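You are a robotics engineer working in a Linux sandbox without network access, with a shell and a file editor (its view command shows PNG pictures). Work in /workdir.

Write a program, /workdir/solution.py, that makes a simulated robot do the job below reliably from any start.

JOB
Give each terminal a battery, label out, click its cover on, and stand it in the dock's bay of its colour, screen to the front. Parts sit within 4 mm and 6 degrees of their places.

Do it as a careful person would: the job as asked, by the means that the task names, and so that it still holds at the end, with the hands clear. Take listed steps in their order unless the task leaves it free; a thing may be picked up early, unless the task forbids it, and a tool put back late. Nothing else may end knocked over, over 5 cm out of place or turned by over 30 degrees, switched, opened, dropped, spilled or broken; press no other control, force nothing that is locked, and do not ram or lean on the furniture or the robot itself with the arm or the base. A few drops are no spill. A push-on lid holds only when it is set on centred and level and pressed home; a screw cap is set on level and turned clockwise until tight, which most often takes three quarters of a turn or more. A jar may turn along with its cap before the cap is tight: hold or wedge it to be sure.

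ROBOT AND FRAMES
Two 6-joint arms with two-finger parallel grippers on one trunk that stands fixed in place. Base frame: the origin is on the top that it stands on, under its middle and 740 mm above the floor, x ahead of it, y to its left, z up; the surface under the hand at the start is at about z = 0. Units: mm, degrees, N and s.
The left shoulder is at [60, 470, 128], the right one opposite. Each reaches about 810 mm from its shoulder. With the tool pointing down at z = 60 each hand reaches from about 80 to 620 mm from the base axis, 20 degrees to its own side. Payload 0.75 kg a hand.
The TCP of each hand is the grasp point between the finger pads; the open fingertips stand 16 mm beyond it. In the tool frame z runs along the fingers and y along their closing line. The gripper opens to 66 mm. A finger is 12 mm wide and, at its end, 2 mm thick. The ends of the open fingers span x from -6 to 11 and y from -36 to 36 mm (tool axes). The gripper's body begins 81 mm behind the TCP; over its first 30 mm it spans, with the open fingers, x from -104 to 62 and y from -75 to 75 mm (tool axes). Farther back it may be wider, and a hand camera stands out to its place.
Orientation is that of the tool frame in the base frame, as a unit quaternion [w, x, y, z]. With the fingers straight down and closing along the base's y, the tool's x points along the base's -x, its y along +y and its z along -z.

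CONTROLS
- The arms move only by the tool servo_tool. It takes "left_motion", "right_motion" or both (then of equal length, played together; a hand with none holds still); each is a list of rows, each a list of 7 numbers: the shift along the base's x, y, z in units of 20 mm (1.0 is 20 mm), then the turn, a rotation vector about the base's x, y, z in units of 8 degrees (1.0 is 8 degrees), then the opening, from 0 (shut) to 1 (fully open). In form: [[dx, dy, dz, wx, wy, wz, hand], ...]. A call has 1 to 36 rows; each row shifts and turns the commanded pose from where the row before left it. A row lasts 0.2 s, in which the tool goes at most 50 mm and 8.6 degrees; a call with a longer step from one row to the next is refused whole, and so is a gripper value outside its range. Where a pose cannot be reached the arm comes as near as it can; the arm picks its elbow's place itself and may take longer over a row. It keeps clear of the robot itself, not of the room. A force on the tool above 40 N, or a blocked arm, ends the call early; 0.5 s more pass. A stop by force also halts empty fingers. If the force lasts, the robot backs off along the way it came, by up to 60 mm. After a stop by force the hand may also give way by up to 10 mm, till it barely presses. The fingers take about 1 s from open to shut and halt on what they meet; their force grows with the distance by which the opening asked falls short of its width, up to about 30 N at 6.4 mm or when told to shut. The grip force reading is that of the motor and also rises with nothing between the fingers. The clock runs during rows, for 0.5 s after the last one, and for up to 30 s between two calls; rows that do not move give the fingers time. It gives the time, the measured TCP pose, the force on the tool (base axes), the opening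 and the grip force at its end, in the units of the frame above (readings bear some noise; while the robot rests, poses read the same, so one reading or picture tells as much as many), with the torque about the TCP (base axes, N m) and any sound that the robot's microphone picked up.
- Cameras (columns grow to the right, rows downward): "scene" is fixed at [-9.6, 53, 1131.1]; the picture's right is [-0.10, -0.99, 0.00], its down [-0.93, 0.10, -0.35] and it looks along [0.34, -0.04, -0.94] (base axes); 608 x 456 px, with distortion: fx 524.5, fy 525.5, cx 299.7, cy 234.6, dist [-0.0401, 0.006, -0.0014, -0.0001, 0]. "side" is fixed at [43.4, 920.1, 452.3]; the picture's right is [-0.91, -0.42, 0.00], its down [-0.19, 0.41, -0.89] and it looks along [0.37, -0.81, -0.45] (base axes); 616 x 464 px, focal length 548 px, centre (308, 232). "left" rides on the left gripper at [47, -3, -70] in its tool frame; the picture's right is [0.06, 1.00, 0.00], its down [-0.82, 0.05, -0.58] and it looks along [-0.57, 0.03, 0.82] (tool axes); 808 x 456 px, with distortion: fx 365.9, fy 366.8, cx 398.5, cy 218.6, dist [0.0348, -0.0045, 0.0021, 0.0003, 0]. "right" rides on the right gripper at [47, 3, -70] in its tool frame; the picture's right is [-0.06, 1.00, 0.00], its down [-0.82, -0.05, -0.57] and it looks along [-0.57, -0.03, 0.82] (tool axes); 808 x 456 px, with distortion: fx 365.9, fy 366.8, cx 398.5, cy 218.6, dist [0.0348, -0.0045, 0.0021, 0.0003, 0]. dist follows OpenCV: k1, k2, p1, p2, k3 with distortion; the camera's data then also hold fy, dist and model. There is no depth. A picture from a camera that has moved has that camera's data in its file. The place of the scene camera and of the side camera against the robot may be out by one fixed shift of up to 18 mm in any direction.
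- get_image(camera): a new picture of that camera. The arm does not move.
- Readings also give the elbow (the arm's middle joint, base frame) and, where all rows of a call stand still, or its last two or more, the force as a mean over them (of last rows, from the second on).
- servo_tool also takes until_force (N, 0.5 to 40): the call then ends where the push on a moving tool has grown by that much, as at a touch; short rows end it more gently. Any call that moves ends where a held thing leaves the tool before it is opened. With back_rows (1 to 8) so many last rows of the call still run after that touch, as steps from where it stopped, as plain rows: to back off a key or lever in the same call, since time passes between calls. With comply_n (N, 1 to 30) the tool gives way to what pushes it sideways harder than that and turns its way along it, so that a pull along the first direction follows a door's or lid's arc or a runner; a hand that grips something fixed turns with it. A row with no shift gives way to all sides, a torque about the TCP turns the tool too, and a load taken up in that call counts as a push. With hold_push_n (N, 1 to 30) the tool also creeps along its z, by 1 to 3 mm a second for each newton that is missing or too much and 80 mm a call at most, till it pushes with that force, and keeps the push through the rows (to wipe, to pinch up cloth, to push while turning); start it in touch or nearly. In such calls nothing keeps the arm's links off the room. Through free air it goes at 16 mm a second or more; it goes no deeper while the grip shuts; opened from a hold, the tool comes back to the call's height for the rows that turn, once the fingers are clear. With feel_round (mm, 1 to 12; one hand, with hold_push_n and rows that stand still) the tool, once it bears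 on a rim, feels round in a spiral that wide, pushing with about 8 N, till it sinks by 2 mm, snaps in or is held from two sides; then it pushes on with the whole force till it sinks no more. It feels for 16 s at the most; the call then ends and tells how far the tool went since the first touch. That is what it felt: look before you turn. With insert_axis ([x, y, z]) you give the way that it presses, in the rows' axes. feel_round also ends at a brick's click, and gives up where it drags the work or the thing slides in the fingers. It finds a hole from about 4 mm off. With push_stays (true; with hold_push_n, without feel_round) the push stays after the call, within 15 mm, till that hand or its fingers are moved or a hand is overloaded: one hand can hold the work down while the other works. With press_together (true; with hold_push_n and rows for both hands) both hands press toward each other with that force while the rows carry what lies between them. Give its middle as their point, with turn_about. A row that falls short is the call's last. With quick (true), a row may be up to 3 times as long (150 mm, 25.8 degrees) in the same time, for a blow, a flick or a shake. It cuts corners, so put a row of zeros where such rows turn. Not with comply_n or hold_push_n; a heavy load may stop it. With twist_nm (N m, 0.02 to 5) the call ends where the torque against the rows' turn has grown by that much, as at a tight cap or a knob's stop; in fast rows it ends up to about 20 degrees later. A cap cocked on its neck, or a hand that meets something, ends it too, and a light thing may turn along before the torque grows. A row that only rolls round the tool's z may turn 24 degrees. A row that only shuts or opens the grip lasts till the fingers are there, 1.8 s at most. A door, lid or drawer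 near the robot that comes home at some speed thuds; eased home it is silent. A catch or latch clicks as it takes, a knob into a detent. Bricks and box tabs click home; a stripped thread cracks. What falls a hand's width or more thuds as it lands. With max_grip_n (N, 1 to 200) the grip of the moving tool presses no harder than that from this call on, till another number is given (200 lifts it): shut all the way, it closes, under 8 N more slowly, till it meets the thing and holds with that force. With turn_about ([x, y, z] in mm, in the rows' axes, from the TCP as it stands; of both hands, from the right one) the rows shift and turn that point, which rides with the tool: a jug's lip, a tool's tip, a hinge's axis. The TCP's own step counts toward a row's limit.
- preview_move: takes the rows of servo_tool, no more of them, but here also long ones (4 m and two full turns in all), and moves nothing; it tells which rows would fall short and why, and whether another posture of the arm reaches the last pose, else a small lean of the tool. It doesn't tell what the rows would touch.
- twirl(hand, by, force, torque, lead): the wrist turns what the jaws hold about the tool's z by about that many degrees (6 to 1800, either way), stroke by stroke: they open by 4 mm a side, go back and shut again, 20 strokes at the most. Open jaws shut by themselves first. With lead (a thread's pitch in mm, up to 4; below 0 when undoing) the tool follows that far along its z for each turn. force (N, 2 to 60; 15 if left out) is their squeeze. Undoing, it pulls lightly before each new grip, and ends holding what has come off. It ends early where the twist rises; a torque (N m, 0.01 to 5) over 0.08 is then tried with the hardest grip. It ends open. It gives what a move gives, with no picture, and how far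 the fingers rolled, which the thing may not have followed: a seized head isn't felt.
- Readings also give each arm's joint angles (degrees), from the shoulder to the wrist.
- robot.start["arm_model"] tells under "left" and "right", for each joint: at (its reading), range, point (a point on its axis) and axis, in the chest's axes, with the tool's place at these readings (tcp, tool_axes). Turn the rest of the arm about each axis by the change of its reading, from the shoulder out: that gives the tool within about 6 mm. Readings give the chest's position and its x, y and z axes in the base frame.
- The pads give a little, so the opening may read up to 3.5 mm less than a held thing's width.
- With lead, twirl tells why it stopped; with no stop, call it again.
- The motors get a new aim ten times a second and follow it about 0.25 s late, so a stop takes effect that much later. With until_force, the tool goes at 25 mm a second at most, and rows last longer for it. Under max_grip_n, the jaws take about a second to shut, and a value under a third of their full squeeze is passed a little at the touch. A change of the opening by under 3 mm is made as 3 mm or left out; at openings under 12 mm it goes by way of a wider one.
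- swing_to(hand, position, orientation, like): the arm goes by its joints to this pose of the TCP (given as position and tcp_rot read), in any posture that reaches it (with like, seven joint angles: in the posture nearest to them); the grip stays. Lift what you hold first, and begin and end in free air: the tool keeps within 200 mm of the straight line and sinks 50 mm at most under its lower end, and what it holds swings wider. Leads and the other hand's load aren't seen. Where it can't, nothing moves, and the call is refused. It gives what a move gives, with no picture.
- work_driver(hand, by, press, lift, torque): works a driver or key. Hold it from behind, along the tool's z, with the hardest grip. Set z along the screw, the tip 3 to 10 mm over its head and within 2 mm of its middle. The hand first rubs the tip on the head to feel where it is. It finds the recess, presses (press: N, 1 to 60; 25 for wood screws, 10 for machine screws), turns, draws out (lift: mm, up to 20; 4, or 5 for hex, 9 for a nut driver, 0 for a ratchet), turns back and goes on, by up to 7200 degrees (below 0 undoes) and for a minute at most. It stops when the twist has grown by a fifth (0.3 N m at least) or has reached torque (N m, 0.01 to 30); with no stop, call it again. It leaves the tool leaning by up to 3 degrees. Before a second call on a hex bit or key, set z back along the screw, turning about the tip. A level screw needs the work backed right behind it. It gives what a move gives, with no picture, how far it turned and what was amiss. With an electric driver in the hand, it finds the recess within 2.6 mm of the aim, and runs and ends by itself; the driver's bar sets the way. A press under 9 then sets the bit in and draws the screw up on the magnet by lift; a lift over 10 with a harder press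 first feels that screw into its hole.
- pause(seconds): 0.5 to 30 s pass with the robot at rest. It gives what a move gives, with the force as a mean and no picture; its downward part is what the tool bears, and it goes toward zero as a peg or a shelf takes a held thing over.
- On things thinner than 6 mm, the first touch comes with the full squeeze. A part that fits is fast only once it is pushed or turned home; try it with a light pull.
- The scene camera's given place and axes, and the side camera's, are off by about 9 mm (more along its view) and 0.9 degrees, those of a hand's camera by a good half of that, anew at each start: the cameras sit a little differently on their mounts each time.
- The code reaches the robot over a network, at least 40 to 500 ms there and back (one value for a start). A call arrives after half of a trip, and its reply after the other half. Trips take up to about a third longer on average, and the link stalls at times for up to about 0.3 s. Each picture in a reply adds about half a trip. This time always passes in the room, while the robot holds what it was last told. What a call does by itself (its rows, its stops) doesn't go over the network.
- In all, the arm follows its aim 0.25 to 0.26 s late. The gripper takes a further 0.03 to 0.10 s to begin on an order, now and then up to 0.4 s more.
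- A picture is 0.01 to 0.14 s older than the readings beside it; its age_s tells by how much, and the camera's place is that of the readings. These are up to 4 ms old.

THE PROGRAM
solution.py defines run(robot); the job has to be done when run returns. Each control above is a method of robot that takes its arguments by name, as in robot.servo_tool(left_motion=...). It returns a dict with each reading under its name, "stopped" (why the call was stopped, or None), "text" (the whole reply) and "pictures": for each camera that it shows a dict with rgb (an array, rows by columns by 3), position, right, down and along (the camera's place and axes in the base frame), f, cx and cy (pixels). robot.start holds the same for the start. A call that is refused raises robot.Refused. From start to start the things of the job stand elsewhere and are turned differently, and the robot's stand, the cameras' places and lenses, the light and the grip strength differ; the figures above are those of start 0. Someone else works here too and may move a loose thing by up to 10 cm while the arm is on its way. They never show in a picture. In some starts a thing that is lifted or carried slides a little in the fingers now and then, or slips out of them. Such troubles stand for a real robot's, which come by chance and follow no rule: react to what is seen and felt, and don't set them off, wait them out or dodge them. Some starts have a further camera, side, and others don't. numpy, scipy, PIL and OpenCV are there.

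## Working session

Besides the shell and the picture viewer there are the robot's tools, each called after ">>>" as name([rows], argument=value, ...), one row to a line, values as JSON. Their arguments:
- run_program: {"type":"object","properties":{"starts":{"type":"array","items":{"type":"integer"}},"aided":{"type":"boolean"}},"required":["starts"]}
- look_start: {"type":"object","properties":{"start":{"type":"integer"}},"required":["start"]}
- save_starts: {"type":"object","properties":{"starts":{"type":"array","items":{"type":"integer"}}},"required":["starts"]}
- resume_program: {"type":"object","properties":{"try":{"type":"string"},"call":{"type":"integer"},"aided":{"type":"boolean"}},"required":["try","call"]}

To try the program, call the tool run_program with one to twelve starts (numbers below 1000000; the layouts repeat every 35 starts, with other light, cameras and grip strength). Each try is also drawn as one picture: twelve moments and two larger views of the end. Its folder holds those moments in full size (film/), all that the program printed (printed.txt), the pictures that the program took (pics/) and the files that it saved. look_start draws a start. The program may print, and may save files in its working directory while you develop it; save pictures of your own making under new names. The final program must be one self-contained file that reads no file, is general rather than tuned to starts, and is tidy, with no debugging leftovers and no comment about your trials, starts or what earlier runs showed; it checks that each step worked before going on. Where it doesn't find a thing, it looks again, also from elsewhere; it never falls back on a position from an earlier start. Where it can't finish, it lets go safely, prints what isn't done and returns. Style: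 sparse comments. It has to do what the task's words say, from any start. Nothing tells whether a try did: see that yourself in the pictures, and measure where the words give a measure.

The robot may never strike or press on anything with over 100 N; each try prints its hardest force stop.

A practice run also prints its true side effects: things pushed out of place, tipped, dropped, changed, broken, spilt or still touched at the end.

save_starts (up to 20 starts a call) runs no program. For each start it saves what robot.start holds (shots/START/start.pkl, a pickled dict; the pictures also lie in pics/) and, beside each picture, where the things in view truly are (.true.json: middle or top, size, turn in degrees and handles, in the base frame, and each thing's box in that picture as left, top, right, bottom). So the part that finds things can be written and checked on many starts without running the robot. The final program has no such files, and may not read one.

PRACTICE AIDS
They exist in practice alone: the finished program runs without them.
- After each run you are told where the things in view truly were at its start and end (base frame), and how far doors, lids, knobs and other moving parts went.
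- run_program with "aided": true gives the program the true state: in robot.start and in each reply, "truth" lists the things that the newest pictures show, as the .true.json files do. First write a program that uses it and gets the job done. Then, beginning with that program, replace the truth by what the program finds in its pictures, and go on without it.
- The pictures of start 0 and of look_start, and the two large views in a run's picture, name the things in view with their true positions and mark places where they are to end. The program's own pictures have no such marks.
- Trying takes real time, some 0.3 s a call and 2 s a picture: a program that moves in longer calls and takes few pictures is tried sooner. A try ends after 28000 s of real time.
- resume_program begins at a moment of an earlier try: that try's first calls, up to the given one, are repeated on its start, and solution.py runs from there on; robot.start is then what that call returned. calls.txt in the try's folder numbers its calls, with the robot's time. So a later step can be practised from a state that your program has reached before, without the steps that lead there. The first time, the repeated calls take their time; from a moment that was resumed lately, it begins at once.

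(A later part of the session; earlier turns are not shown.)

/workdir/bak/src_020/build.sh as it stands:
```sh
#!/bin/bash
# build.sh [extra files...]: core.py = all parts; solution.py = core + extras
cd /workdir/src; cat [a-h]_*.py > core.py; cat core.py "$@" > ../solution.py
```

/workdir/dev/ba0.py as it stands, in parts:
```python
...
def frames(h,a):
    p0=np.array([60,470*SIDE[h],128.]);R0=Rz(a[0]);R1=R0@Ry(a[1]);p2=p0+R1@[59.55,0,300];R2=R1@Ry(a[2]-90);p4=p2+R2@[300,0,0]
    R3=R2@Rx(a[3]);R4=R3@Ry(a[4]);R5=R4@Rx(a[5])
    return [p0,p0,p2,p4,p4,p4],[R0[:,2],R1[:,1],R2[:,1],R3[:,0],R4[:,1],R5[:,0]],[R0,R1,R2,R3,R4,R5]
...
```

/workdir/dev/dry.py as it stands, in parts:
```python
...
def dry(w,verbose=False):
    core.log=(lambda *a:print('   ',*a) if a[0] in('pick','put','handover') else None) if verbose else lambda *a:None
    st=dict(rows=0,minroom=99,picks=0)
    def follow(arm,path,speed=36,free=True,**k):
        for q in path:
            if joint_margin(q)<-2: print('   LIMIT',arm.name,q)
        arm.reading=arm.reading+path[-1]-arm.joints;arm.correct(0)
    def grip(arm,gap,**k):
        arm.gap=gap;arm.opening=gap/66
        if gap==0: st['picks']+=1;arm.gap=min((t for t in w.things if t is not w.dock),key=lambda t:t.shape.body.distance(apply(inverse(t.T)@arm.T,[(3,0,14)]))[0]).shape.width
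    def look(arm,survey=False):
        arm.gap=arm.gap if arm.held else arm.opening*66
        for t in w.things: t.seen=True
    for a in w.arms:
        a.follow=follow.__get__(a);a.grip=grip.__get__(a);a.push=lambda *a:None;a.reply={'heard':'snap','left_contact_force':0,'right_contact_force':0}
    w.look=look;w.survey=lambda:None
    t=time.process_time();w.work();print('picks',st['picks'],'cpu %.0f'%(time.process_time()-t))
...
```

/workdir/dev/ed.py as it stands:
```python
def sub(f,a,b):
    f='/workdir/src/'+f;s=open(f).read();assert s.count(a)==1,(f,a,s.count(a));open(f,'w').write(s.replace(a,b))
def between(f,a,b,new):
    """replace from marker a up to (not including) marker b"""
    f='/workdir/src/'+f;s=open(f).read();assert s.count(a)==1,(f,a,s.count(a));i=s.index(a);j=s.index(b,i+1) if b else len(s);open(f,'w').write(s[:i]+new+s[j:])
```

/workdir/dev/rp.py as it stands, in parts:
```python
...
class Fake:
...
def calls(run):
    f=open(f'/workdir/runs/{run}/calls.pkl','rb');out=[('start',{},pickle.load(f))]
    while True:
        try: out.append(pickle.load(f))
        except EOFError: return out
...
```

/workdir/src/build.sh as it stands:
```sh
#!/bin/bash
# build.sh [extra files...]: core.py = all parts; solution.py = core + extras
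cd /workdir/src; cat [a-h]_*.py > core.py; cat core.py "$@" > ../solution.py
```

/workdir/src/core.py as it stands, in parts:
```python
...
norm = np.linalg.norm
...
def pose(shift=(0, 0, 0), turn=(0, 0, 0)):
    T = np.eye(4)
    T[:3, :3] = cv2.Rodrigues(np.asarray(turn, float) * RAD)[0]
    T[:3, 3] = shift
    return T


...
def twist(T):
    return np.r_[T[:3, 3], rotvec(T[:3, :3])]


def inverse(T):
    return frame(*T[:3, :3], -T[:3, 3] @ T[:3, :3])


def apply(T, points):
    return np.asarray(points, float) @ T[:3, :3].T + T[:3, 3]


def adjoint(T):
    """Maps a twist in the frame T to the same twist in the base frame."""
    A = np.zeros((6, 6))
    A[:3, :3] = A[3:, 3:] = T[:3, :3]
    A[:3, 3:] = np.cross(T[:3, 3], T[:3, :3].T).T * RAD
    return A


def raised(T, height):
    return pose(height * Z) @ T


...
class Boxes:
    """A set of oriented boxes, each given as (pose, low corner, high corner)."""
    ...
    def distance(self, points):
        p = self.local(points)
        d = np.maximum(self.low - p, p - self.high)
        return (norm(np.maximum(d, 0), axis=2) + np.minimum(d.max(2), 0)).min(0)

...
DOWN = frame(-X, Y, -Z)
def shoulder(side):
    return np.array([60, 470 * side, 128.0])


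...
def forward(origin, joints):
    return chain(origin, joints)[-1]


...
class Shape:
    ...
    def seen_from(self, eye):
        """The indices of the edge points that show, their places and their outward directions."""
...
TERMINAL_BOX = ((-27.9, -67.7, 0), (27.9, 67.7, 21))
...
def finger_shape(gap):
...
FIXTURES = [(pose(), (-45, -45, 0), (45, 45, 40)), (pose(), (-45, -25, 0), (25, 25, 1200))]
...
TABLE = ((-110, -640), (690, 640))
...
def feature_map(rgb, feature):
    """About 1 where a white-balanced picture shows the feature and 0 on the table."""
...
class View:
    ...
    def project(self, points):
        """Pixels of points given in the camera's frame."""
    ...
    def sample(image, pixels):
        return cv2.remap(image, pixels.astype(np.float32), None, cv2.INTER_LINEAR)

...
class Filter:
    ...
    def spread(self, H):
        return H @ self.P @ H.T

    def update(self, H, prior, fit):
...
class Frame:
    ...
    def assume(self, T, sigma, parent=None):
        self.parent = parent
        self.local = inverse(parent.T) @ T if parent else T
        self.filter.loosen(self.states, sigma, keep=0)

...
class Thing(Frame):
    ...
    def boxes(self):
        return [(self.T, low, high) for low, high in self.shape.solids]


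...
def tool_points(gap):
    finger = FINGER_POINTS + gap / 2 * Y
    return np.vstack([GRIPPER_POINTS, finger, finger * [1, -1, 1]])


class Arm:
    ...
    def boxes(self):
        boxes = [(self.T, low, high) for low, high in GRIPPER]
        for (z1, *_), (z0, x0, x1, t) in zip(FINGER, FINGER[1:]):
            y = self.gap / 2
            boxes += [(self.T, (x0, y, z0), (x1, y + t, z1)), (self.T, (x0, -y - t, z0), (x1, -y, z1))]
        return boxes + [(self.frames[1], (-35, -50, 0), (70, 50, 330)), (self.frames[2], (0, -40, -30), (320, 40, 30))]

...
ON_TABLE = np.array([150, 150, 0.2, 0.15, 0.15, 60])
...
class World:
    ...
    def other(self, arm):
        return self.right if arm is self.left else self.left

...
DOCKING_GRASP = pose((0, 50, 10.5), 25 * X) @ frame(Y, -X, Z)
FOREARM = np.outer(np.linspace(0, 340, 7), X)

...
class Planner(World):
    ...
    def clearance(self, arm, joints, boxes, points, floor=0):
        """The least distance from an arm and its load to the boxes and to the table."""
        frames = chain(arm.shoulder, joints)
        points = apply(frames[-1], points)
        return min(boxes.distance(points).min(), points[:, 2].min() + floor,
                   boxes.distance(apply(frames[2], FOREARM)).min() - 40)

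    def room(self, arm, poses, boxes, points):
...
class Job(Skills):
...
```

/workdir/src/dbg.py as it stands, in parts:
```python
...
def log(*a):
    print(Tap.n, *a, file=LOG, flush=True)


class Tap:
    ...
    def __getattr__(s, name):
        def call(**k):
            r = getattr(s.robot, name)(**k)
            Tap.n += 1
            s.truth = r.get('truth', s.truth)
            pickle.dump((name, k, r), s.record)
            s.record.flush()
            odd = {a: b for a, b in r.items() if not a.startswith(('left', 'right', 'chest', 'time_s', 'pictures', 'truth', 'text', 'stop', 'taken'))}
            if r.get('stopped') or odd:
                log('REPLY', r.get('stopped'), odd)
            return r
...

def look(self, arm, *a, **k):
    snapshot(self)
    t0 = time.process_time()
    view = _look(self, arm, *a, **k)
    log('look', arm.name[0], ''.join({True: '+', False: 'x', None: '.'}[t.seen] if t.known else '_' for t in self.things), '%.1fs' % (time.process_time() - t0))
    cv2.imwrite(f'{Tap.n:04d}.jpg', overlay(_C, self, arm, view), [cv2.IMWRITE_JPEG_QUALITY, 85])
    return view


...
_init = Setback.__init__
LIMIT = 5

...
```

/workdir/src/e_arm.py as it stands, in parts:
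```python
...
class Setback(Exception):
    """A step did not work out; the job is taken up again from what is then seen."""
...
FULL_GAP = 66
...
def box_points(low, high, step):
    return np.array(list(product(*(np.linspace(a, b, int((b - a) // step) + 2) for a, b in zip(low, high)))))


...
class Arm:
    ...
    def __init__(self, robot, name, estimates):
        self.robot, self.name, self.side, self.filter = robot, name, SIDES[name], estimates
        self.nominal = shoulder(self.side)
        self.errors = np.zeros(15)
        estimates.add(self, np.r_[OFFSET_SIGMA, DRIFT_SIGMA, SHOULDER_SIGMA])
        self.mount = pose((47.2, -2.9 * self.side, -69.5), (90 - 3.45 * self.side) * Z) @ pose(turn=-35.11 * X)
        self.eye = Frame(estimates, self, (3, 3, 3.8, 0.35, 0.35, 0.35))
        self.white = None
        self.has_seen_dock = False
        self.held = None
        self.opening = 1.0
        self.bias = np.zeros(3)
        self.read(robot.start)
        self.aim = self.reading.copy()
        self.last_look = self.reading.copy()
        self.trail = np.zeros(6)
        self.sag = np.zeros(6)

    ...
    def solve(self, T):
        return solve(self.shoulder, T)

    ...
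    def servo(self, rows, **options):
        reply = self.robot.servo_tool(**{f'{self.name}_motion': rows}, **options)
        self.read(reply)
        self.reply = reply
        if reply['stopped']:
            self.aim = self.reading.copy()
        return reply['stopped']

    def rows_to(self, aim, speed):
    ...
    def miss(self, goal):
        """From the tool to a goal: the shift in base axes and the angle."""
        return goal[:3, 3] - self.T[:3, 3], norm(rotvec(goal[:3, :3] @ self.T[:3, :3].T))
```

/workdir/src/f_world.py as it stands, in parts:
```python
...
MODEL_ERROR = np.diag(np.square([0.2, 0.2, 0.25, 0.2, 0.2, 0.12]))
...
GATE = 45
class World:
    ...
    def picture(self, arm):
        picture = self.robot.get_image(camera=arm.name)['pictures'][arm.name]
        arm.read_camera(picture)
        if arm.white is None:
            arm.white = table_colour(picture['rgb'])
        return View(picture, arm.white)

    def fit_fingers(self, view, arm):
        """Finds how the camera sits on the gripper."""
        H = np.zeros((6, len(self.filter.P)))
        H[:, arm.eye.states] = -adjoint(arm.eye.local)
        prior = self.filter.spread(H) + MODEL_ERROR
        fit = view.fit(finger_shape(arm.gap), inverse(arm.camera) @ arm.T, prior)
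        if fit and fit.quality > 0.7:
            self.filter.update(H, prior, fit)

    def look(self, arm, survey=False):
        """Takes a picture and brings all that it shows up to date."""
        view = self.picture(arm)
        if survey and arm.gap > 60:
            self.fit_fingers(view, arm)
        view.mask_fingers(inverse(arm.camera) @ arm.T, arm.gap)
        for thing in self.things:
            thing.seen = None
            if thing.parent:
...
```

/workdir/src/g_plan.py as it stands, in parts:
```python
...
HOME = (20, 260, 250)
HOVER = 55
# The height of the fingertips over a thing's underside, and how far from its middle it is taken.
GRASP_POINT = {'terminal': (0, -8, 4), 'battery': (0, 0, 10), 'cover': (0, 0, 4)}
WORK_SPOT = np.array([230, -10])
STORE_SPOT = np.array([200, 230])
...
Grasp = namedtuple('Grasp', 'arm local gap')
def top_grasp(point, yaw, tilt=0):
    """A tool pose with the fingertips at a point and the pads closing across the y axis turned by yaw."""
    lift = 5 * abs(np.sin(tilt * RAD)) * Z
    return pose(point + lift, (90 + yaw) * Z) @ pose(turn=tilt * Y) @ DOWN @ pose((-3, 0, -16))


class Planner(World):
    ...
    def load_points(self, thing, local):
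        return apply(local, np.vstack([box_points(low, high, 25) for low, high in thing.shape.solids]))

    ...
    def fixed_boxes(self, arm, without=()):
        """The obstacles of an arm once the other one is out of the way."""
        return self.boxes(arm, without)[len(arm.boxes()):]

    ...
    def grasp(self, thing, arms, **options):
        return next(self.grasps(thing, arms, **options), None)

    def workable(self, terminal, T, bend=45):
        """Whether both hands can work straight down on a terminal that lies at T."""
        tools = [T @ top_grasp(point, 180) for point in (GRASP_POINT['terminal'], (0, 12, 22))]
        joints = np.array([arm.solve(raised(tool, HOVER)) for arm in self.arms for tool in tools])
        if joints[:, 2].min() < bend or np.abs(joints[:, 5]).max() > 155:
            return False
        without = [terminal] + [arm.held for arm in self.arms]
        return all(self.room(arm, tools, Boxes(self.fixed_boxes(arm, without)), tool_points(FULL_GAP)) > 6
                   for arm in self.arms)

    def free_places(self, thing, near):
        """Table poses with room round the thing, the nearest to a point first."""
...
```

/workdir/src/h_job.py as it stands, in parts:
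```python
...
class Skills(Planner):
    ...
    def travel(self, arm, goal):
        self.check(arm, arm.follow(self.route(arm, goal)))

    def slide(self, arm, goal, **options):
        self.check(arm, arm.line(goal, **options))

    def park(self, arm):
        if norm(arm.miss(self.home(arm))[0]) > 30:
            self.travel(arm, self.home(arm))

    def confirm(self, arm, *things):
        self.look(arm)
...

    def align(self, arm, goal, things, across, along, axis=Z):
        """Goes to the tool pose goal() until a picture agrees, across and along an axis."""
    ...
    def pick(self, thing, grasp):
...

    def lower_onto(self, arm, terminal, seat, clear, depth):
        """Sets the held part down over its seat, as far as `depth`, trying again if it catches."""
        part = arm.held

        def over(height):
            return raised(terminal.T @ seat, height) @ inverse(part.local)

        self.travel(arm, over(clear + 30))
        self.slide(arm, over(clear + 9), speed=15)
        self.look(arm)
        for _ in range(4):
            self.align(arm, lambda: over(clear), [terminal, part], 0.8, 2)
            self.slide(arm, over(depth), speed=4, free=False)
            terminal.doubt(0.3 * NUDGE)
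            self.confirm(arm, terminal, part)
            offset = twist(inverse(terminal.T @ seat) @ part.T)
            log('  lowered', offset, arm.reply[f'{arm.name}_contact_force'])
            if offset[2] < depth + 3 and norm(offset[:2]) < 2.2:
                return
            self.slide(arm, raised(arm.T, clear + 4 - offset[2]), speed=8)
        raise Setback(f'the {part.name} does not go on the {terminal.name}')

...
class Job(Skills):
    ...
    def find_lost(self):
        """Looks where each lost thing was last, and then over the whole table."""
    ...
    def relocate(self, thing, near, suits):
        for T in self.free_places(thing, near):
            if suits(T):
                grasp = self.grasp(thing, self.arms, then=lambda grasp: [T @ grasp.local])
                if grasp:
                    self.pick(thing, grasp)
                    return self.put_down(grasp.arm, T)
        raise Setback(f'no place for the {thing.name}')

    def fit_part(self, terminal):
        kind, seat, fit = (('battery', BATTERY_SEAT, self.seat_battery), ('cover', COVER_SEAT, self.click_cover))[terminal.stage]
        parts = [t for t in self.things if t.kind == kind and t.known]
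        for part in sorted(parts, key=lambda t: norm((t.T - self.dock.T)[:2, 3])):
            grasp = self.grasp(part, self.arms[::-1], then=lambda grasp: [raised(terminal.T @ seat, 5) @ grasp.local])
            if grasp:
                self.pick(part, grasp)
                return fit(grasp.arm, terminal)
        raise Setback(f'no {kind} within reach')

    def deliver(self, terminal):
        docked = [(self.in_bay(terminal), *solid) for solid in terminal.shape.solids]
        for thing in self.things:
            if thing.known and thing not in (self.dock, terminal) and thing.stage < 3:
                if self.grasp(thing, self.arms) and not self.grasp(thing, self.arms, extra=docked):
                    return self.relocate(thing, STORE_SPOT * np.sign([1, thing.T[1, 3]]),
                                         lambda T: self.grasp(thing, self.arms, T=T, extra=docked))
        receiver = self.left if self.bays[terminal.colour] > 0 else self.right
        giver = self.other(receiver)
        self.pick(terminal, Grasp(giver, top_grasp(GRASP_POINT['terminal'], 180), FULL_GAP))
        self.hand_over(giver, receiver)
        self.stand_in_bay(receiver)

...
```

```bash
cd /workdir; cat > tmp/e.py <<'E'
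from ed import *
between('f_world.py',"    def fit_fingers","    def look(",'''    def fit_fingers(self, view, arm):
        """Finds how the camera sits on the gripper."""
        shape, expected = finger_shape(arm.gap), inverse(arm.camera) @ arm.T
        _, points, out = shape.seen_from(inverse(expected)[:3, 3])
        shifts = box_points((-13, -13, -17), (13, 13, 17), 2)
        dark = np.clip(feature_map(view.rgb, 'dark'), 0, 1)
        inside, outside = (view.sample(dark, view.project(apply(expected, shifts[:, None] + points + k * out)))
                           for k in (-1.2, 1.2))
        H = np.zeros((6, len(self.filter.P)))
        H[:, arm.eye.states] = -adjoint(arm.eye.local)
        prior = self.filter.spread(H) + MODEL_ERROR
        fit = view.fit(shape, expected, prior, start=expected @ pose(shifts[(inside - outside).mean(1).argmax()]), reach=8)
        if fit and fit.quality > 0.8 and fit.shift @ np.linalg.solve(prior, fit.shift) < GATE:
            self.filter.update(H, prior, fit)
        return fit

''')
sub('e_arm.py','(3, 3, 3.8, 0.35, 0.35, 0.35)','(4, 4, 5, 0.4, 0.4, 0.4)')
E
./py tmp/e.py; src/build.sh dbg.py; cat > tmp/t1.py <<'E'
from rp import *
import glob
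for run in sorted(glob.glob('/workdir/runs/020*')):
    run=run.split('/')[-1];L=calls(run)
    print(run)
    r=Fake();r.start=L[0][2]
    res={'left':[],'right':[]}
    for n in range(1,26):
        if L[n][0]!='get_image': continue
        w=C.Job(r);arm=getattr(w,L[n][1]['camera']);r.next=L[n][2];v=w.picture(arm);t=time.time();fit=w.fit_fingers(v,arm);t=time.time()-t
        res[arm.name].append('%.2f %s'%(fit.quality,fit.shift[:3]))
    for k in res: print('  ',k,' | '.join(res[k]),'%.2f'%t)
E
./py tmp/t1.py; cat > tmp/t2.py <<'E'
from rp import *
for s in range(35):
    r=Fake();r.start=r.next=pickle.load(open(f'/workdir/shots/{s}/start.pkl','rb'));w=C.Job(r);o=[]
    for arm in w.arms:
        fit=w.fit_fingers(w.picture(arm),arm);o.append('%.2f %-22s'%(fit.quality,fit.shift[:3]))
    print(s,*o)
E
./py tmp/t2.py
```

```text
020_start13
   left 0.93 [2.6 2.4 2.9] | 1.00 [2.6 2.4 2.9] | 0.86 [2.6 2.4 2.9] | 0.66 [2.6 2.4 2.9] | 1.00 [2.6 2.4 2.9] 0.11
   right 1.00 [ 1.6  4.3 -3.1] | 1.00 [ 1.6  4.3 -3.1] | 0.73 [ 1.6  4.3 -3.1] | 0.57 [ 1.6  4.3 -3.1] | 1.00 [ 1.6  4.3 -3.1] 0.11
020_start16
   left 0.98 [-1.9  2.2  9.5] | 0.90 [-1.9  2.2  9.5] | 0.89 [-1.9  2.2  9.5] | 0.71 [-1.9  2.2  9.5] | 0.92 [-1.9  2.2  9.5] 0.11
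   right 0.83 [ 5.3  2.1 -3.5] | 0.98 [ 5.3  2.1 -3.5] | 0.79 [ 5.3  2.1 -3.5] | 0.63 [ 5.3  2.1 -3.5] | 0.98 [ 5.3  2.1 -3.5] 0.11
020_start22
   left 0.95 [-3.7  1.6  3.5] | 0.96 [-3.7  1.7  3.5] | 0.95 [-3.7  1.6  3.4] | 0.72 [-3.7  1.7  3.4] | 0.91 [-3.7  1.6  3.4] 0.10
   right 0.96 [ 0.2 -1.7 -3.9] | 1.00 [ 0.2 -1.7 -3.9] | 0.88 [ 0.2 -1.7 -3.8] | 0.49 [ 0.2 -1.7 -3.9] | 0.83 [ 0.2 -1.7 -3.9] 0.10
020_start25
   left 0.89 [-4.6 -1.   0. ] | 0.98 [-4.6 -1.   0. ] | 0.91 [-4.6 -0.9  0. ] | 0.62 [-4.6 -1.   0. ] | 1.00 [-4.6 -0.9  0. ] 0.10
   right 0.93 [ 4.7  2.5 -2.8] | 1.00 [ 4.7  2.5 -2.9] | 0.79 [ 4.7  2.5 -2.9] | 0.62 [ 4.7  2.5 -2.8] | 0.91 [ 4.7  2.5 -2.9] 0.10
020_start29
   left 0.96 [ 0.1 -4.2  4.5] | 1.00 [ 0.1 -4.2  4.6] | 0.95 [ 0.1 -4.2  4.6] | 0.61 [ 0.1 -4.2  4.6] | 0.99 [ 0.1 -4.2  4.6] 0.10
   right 0.83 [-3.4  6.1 -5.9] | 1.00 [-3.4  6.1 -6. ] | 0.80 [-3.4  6.1 -6. ] | 0.59 [-3.4  6.1 -6. ] | 0.99 [-3.4  6.1 -6. ] 0.10
020_start3
   left 0.95 [-7.9 -4.5  4.9] | 1.00 [-7.9 -4.5  4.9] | 0.97 [-7.9 -4.5  4.9] | 0.71 [-7.9 -4.5  4.9] | 0.90 [-7.9 -4.5  4.9] 0.10
   right 0.96 [-4.1 -0.2  7.5] | 1.00 [-4.1 -0.2  7.5] | 0.82 [-4.1 -0.2  7.5] | 0.78 [-4.1 -0.2  7.5] | 0.85 [-4.1 -0.2  7.5] 0.10
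0 0.71 [-1.8 -3.9  1.7]       0.88 [ 0.5 -0.4 -2.8]      
1 0.87 [-0.3 -1.3 -4.7]       0.88 [ 0.5 -2.6 -0.1]      
2 0.87 [ 6.   1.7 -5.1]       0.89 [-3.2  6.4 -0.8]      
3 0.87 [-7.9 -4.5  5. ]       0.87 [-4.1 -0.2  7.5]      
4 0.79 [1.6 1.3 3.2]          0.58 [ 3.  -0.9 -7.3]      
5 0.88 [ 5.  -2.5  4.4]       0.92 [-2.8  1.6  4.8]      
6 0.85 [ 0.2 -3.5 -1.4]       0.82 [-3.2 -1.1  7.4]      
7 0.90 [ 0.1 -1.1  0.6]       0.71 [-2.   0.4  2. ]      
8 0.86 [ 2.8  0.3 -8.9]       0.82 [-0.4  0.6  0.4]      
9 0.69 [-0.4 -2.1 -6.1]       0.83 [-3.7 -2.8  4.7]      
10 0.87 [-3.2 -3.5  3.8]       0.73 [  9.3   1.2 -18. ]   
11 0.97 [ 2.3 -1.1 -8.2]       0.82 [-3.1  5.7  2.1]      
12 0.80 [-6.8 -0.   3.1]       0.74 [ 7.4  2.1 -2.1]      
13 0.89 [2.6 2.4 2.9]          0.83 [ 1.6  4.3 -3.1]      
14 0.71 [ 6.2  2.9 -6.7]       0.88 [-0.9 -2.6 -0.7]      
15 0.92 [ 6.2 -2.4  0.7]       0.84 [-2.1  1.7  8.1]      
16 0.61 [-1.9  2.3  9.8]       0.84 [ 5.3  2.1 -3.5]      
17 0.67 [-12.4  -2.8  -0.1]    0.88 [-0.7 -2.   1.2]      
18 0.77 [-3.9  4.8  6.5]       0.80 [-7.3  1.4  3.2]      
19 0.89 [ 2.6  0.4 -1.2]       0.72 [-1.4  1.9  1.1]      
20 0.66 [ 0.4 -0.6 -0.8]       0.65 [ 0.9  4.9 -4.3]      
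21 0.89 [ 6.3 -1.8 -2.5]       0.91 [ 5.1  0.3 -2.3]      
22 0.97 [-3.7  1.6  3.4]       0.99 [ 0.2 -1.7 -3.9]      
23 0.83 [ 6.2  0.9 -5.8]       0.57 [ 1.9  0.4 -8.3]      
24 0.78 [ 4.  -3.3 -4. ]       0.87 [-6.3  2.2  8.7]      
25 0.89 [-4.6 -1.   0.1]       0.82 [ 4.7  2.5 -2.9]      
26 0.90 [ 3.  -0.2 -2.1]       0.75 [0.3 3.6 4.4]         
27 0.81 [ 10.3   0.  -12.7]    0.92 [ 4.9 -0.  -3.2]      
28 0.59 [-1.2 -1.9  3.9]       0.71 [-3.8 -3.   7.8]      
29 0.84 [ 0.1 -4.2  4.6]       0.84 [-3.4  6.1 -5.9]      
30 0.91 [2.9 6.5 1.7]          0.82 [ 6.5 -1.9 -2.1]      
31 0.96 [ 0.5 -5.3  0.5]       0.94 [-7.7  2.1  3. ]      
32 0.72 [ 2.9  6.  -4.1]       0.79 [ 2.9  3.3 -2.5]      
33 0.99 [1.9 2.3 3.7]          0.99 [ 2.5  0.4 -2.8]      
34 0.68 [-1.4 -1.4  1.4]       0.89 [ 7.6  3.2 -8.6]      
```

```bash
cd /workdir; cat > tmp/e.py <<'E'
from ed import *
sub('f_world.py',"box_points((-13, -13, -17), (13, 13, 17), 2)","box_points((-17, -14, -25), (17, 14, 25), 2.3)")
sub('f_world.py',"fit.quality > 0.8 and fit.shift @ np.linalg.solve(prior, fit.shift) < GATE:\n            self.filter.update(H, prior, fit)\n        return fit\n","fit.quality > 0.7 and fit.shift @ np.linalg.solve(prior, fit.shift) < GATE:\n            self.filter.update(H, prior, fit)\n")
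sub('e_arm.py','(4, 4, 5, 0.4, 0.4, 0.4)','(5, 4, 7, 0.4, 0.4, 0.4)')
sub('g_plan.py',"""        points = apply(frames[-1], points)
        return min(boxes.distance(points).min(), points[:, 2].min() + floor,
                   boxes.distance(apply(frames[2], FOREARM)).min() - 40)
""","""        placed = apply(frames[-1], points)
        room = min(boxes.distance(placed).min(), placed[:, 2].min() + floor,
                   boxes.distance(apply(frames[2], FOREARM)).min() - 40)
        if norm(frames[-1][:2, 3] - arm.shoulder[:2]) > 280:
            return room
        read = apply(forward(arm.nominal * Z, joints - arm.joints + arm.reading), points)
        return min(room, (norm(read[:, :2], axis=1) - np.interp(read[:, 2], *KEEP_OUT)).min())
""")
sub('g_plan.py',"FOREARM = ","# The robot keeps a hand this far from its own arm's foot: heights and radii.\nKEEP_OUT = ((0, 40, 95, 135), (98, 108, 108, 90))\nFOREARM = ")
E
./py tmp/e.py; src/build.sh dbg.py; cat > tmp/t1.py <<'E'
from rp import *
from core import *
import re,glob,collections
r=Fake();r.start=calls('021_start22')[0][2];w=Job(r);arm=w.right;B=Boxes(FIXTURES)
for l in open('/workdir/runs/021_start22/log.txt'):
    m=re.match(r'\d+ (\S+) (\S+) (\S+) (\S+) .*?row (\d+)',l);az,roll,pitch,z,row=map(int,m.groups());meas=260-5*(row-2)
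    if meas>260: continue
    T=lambda r:pose(shoulder(-1)*[1,1,0],az*Z)@pose((r,0,z))@pose(turn=-pitch*Y)@pose(turn=roll*Z)@DOWN
    mod=next(r for r in range(100,300) if w.clearance(arm,arm.solve(T(r)),B,tool_points(55),12)>1.5)
    print((az,roll,pitch,z),meas,mod,'%+d'%(mod-meas),end=' | ' if pitch==0 else '\n')
c=collections.Counter()
for run in glob.glob('/workdir/runs/020*')+glob.glob('/workdir/runs/019*'):
    for n,(a,k,rep) in enumerate(calls(run.split('/')[-1])):
        for key in rep:
            if ' ' in key and not key.startswith(('chest','left_','right_')): c[run[-7:],key]+=1
for k in c: print(k,c[k])
E
./py tmp/t1.py
```

```text
(55, 0, 0, 20) 140 188 +48 | (55, 0, 0, 75) 125 170 +45 | (55, 0, -20, 20) 125 159 +34
(55, 45, 0, 20) 165 204 +39 | (55, 45, 0, 75) 140 188 +48 | (55, 45, -20, 20) 140 157 +17
(55, 90, 0, 20) 175 183 +8 | (55, 90, 0, 75) 155 169 +14 | (55, 90, -20, 20) 155 161 +6
(55, 135, 0, 20) 175 232 +57 | (55, 135, 0, 75) 150 216 +66 | (55, 135, -20, 20) 155 181 +26
(55, -135, 0, 20) 165 232 +67 | (55, -135, 0, 75) 140 216 +76 | (55, -135, -20, 20) 145 181 +36
(55, -90, 0, 20) 175 183 +8 | (55, -90, 0, 75) 155 169 +14 | (55, -90, -20, 20) 160 161 +1
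(55, -45, 0, 20) 180 204 +24 | (55, -45, 0, 75) 155 188 +33 | (55, -45, -20, 20) 155 157 +2
(-38, 0, 0, 20) 135 188 +53 | (-38, 0, 0, 75) 120 170 +50 | (-38, 0, -20, 20) 120 159 +39
(-38, 45, 0, 20) 175 204 +29 | (-38, 45, 0, 75) 155 188 +33 | (-38, 45, -20, 20) 155 157 +2
(-38, 90, 0, 20) 175 182 +7 | (-38, 90, 0, 75) 160 169 +9 | (-38, 90, -20, 20) 155 161 +6
(-38, 135, 0, 20) 170 232 +62 | (-38, 135, 0, 75) 145 216 +71 | (-38, 135, -20, 20) 150 181 +31
(-38, -90, 0, 20) 180 182 +2 | (-38, -90, 0, 75) 160 169 +9 | (-38, -90, -20, 20) 160 161 +1
(-38, -45, 0, 20) 175 204 +29 | (-38, -45, 0, 75) 150 188 +38 | (-38, -45, -20, 20) 150 157 +7
('_start3', "left joints allow a turn about the tool's z of") 111
('_start3', "right joints allow a turn about the tool's z of") 195
('start25', "left joints allow a turn about the tool's z of") 106
('start25', "right joints allow a turn about the tool's z of") 200
('start22', "left joints allow a turn about the tool's z of") 103
('start22', "right joints allow a turn about the tool's z of") 177
('start22', 'stopped in row 4 (left hand)') 1
('start22', 'right hand out of reach, approached as far as the arm can') 10
('start22', 'stops so far') 19
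('start22', 'stopped in row 16 (right hand)') 1
('start16', "left joints allow a turn about the tool's z of") 106
('start16', "right joints allow a turn about the tool's z of") 199
('start16', 'right hand out of reach, approached as far as the arm can') 36
('start16', 'stops so far') 51
('start16', 'stopped in row 3 (right hand)') 1
('start29', "left joints allow a turn about the tool's z of") 23
('start29', "right joints allow a turn about the tool's z of") 68
('start29', 'stops so far') 47
('start29', 'stopped in row 2 (right hand)') 2
('start13', "left joints allow a turn about the tool's z of") 108
('start13', "right joints allow a turn about the tool's z of") 205
('start13', 'stopped in row 11 (right hand)') 1
('start13', 'stopped in row 18 (left hand)') 1
('_start0', "left joints allow a turn about the tool's z of") 101
('_start0', "right joints allow a turn about the tool's z of") 141
('_start7', "left joints allow a turn about the tool's z of") 101
('_start7', "right joints allow a turn about the tool's z of") 189
```

```bash
cd /workdir; cat > tmp/e.py <<'E'
from ed import *
sub('g_plan.py',"joints - arm.joints + arm.reading), points)","joints - arm.joints + arm.reading), points[np.abs(points[:, 0]) < 48])")
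sub('g_plan.py',"    def workable(",'''    def drag(self, thing):
        """A fingertip hold on the top of a thing and a pose to slide it to at which it can be taken."""
        boxes = Boxes(self.fixed_boxes(self.left, [thing]))
        outline = self.load_points(thing, thing.T)
        tight = min(boxes.distance(outline).min() - 1, 6)
        low, high = thing.shape.solids[-1]
        touch = (0, -38 if thing.shape.solids == [TERMINAL_BOX] else (low[1] + high[1]) / 2, high[2])
        for distance, heading in product((50, 75, 100, 130), range(0, 360, 20)):
            shift = pose(turn=heading * Z)[:3, 0] * distance
            T = pose(shift) @ thing.T
            if (not np.all(np.abs(T[:2, 3] - np.mean(TABLE, 0)) < np.ptp(TABLE, 0) / 2 - 90)
                    or min(boxes.distance(outline + k * shift).min() for k in np.linspace(0.1, 1.1, 9)) < tight
                    or not self.grasp(thing, self.arms, T=pose(0.7 * shift) @ thing.T) or not self.grasp(thing, self.arms, T=T)):
                continue
            for wanted, arm, tilt, yaw in product((10, 2), self.arms, (0, -15, 15, -30, 30), range(0, 360, 30)):
                local = top_grasp(touch, yaw, tilt)
                poses = [raised(P @ local, height) for P in (thing.T, T) for height in (0, HOVER)]
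                if self.room(arm, poses, Boxes(self.fixed_boxes(arm, [thing])), tool_points(DRAG_GAP)) > wanted:
                    return Grasp(arm, local, DRAG_GAP), T
        raise Setback(f'the {thing.name} is out of reach')

    def workable(''')
sub('g_plan.py',"HOVER = 55\n","HOVER = 55\nDRAG_GAP = 18\n")
sub('h_job.py',"    def lower_onto(",'''    def slide_clear(self, thing):
        """Slides a thing under the fingertips to where it can be taken."""
        (arm, local, gap), T = self.drag(thing)
        log('drag', thing.name, arm.name, twist(thing.T), twist(T), twist(local))
        self.park(self.other(arm))
        arm.opening = gap / FULL_GAP
        self.travel(arm, raised(thing.T @ local, HOVER))
        self.confirm(arm, thing)
        self.align(arm, lambda: raised(thing.T @ local, 8), [thing], 3, 2)
        self.slide(arm, raised(thing.T @ local, -3), speed=4, free=False)
        log('  force', arm.reply[f'{arm.name}_contact_force'], arm.miss(thing.T @ local))
        self.slide(arm, raised(T @ local, -3), speed=8, free=False)
        log('  force', arm.reply[f'{arm.name}_contact_force'], arm.miss(T @ local))
        thing.assume(T, ON_TABLE)
        thing.known = False
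        self.slide(arm, raised(arm.T, HOVER))
        arm.opening = 1.0

    def lower_onto(''')
sub('h_job.py',"""        for T in self.free_places(thing, near):
            if suits(T):""","""        if not self.grasp(thing, self.arms):
            self.slide_clear(thing)
            return self.find_lost()
        for T in self.free_places(thing, near):
            if suits(T):""")
between('h_job.py',"        parts = [t for t in self.things if t.kind == kind and t.known]","    def deliver(",'''        parts = sorted((t for t in self.things if t.kind == kind and t.known), key=lambda t: norm((t.T - self.dock.T)[:2, 3]))
        if not parts:
            raise Setback(f'no {kind} is to be seen')

        def grasp_for(part, T):
            return self.grasp(part, self.arms[::-1], T=T, then=lambda grasp: [raised(terminal.T @ seat, 5) @ grasp.local])

        for part in parts:
            if grasp := grasp_for(part, part.T):
                self.pick(part, grasp)
                return fit(grasp.arm, terminal)
        self.relocate(parts[0], STORE_SPOT * [1, -1], lambda T: grasp_for(parts[0], T))

''')
sub('e_arm.py',"        return reply['stopped']\n","        return reply['stopped'] or any('out of reach' in key for key in reply)\n")
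sub('dbg.py',"'stop', 'taken'))}","'stop', 'taken')) and b != 'snap'}")
E
./py tmp/e.py; src/build.sh dbg.py; ./py tmp/t1.py | head -13; sed -i "s/in('pick','put','handover')/in('pick','put','handover','drag')/; s/w.look=look;/w.look=look;w.find_lost=lambda:[setattr(t,'known',True) for t in w.things];/" dev/dry.py; for s in 22 29 16; do ./py dev/dry.py 020_start$s -v | grep -v -e 'put' -e handover | tail -12; done
```

```text
(55, 0, 0, 20) 140 143 +3 | (55, 0, 0, 75) 125 137 +12 | (55, 0, -20, 20) 125 122 -3
(55, 45, 0, 20) 165 181 +16 | (55, 45, 0, 75) 140 165 +25 | (55, 45, -20, 20) 140 155 +15
(55, 90, 0, 20) 175 183 +8 | (55, 90, 0, 75) 155 169 +14 | (55, 90, -20, 20) 155 161 +6
(55, 135, 0, 20) 175 176 +1 | (55, 135, 0, 75) 150 162 +12 | (55, 135, -20, 20) 155 155 +0
(55, -135, 0, 20) 165 176 +11 | (55, -135, 0, 75) 140 167 +27 | (55, -135, -20, 20) 145 155 +10
(55, -90, 0, 20) 175 183 +8 | (55, -90, 0, 75) 155 169 +14 | (55, -90, -20, 20) 160 161 +1
(55, -45, 0, 20) 180 181 +1 | (55, -45, 0, 75) 155 165 +10 | (55, -45, -20, 20) 155 155 +0
(-38, 0, 0, 20) 135 142 +7 | (-38, 0, 0, 75) 120 137 +17 | (-38, 0, -20, 20) 120 122 +2
(-38, 45, 0, 20) 175 181 +6 | (-38, 45, 0, 75) 155 165 +10 | (-38, 45, -20, 20) 155 155 +0
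(-38, 90, 0, 20) 175 182 +7 | (-38, 90, 0, 75) 160 169 +9 | (-38, 90, -20, 20) 155 161 +6
(-38, 135, 0, 20) 170 176 +6 | (-38, 135, 0, 75) 145 162 +17 | (-38, 135, -20, 20) 150 155 +5
(-38, -90, 0, 20) 180 182 +2 | (-38, -90, 0, 75) 160 169 +9 | (-38, -90, -20, 20) 160 161 +1
(-38, -45, 0, 20) 175 181 +6 | (-38, -45, 0, 75) 150 165 +15 | (-38, -45, -20, 20) 150 155 +5
    pick red terminal right [210. -10.  -0.   0.   0.  30.] [ -0.  -11.   20.  127.3 127.3   0. ]
    pick blue terminal left [156.3 296.1   0.    0.   -0.   72.8] [ -0.  -11.   20.  127.3 127.3   0. ]
    pick battery right [  12.2 -138.2    0.    -0.    -0.    14.5] [   0.     3.    26.   127.3 -127.3   -0. ]
    pick cover right [ 255.9 -398.9    0.     0.    -0.   100.6] [ -0.   -3.   20.  127.3 127.3   0. ]
    pick blue terminal left [210. -10.  -0.   0.   0.  30.] [ -0.  -11.   20.  127.3 127.3   0. ]
    pick yellow terminal left [250.  403.2  -0.    0.   -0.   83.8] [ -0.  -11.   20.  127.3 127.3   0. ]
    pick battery right [ -32.6 -259.3   -0.    -0.    -0.    -9.8] [ -0.   -3.   26.  127.3 127.3   0. ]
    drag cover right [ 141.3 -350.5   -0.    -0.    -0.    56.5] [ 216.3 -350.5   -0.    -0.    -0.    56.5] [   7.    -0.    27.6   -0.  -165.    -0. ]
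    pick cover right [ 216.3 -350.5   -0.    -0.    -0.    56.5] [ -0.   -3.   20.  127.3 127.3   0. ]
    pick yellow terminal right [210. -10.  -0.   0.   0.  30.] [ -0.  -11.   20.  127.3 127.3   0. ]
[3, 3, 3, 3]
picks 20 cpu 28
    pick red terminal right [230. -10.  -0.   0.   0.  90.] [ -0.  -11.   20.  127.3 127.3   0. ]
    drag yellow terminal left [217.4 429.6  -0.   -0.    0.   -0.9] [267.4 429.6  -0.   -0.    0.   -0.9] [ -3. -38.  37. 180.  -0.   0.]
    pick yellow terminal left [267.4 429.6  -0.   -0.    0.   -0.9] [ -0.  -11.   20.  127.3 127.3   0. ]
    pick battery right [ 159.5 -185.6   -0.    -0.    -0.   112.8] [ -0.   -3.   26.  127.3 127.3   0. ]
    pick cover right [ 272.  -312.1   -0.    -0.     0.    75.2] [ -0.   -3.   20.  127.3 127.3   0. ]
    pick yellow terminal right [230. -10.  -0.   0.   0.  90.] [ -0.  -11.   20.  127.3 127.3   0. ]
    pick blue terminal left [436.8 387.2  -0.1   0.    0.  101.2] [ -0.  -11.   20.  127.3 127.3   0. ]
    pick battery right [ 242.8 -386.9    0.     0.     0.   115.8] [ -0.   -3.   26.  127.3 127.3   0. ]
    pick cover right [ 362.2 -431.8   -0.    -0.    -0.     6. ] [ -0.   -3.   20.  127.3 127.3   0. ]
    pick blue terminal left [230. -10.  -0.   0.   0.  90.] [ -0.  -11.   20.  127.3 127.3   0. ]
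[3, 3, 3, 3]
picks 20 cpu 11
    pick cover right [ 244.6 -262.4   -0.    -0.     0.    82.6] [ -0.   -3.   20.  127.3 127.3   0. ]
    pick red terminal right [230. -10.  -0.   0.   0.  90.] [ -0.  -11.   20.  127.3 127.3   0. ]
    pick blue terminal left [280.9 282.8   0.    0.    0.  -79.2] [ -0.  -11.   20.  127.3 127.3   0. ]
    pick battery right [ 539.8 -480.7    0.     0.    -0.  -120.4] [ -0.   -3.   26.  127.3 127.3   0. ]
    pick cover right [ 429.2 -404.7   -0.     0.     0.   108.4] [ -0.   -3.   20.  127.3 127.3   0. ]
    pick blue terminal left [230. -10.  -0.   0.   0.  90.] [ -0.  -11.   20.  127.3 127.3   0. ]
    pick yellow terminal left [343.5 440.8  -0.1   0.    0.1 131.2] [ -0.  -11.   20.  127.3 127.3   0. ]
    pick battery right [ 179.1 -571.1    0.    -0.     0.   -73. ] [   0.     9.2   25.4  114.  -114.    24.2]
    pick cover right [ 256.8 -374.1    0.    -0.    -0.    11.8] [ -0.   -3.   20.  127.3 127.3   0. ]
    pick yellow terminal right [230. -10.  -0.   0.   0.  90.] [ -0.  -11.   20.  127.3 127.3   0. ]
[3, 3, 3, 3]
picks 19 cpu 13
```

```bash
cd /workdir; sed -i 's/(98, 108, 108, 90))/(100, 111, 111, 93))/' src/g_plan.py; sed -i 's/^LIMIT = 5/LIMIT = 6/' src/dbg.py; src/build.sh dbg.py
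```

```text
(no output)
```

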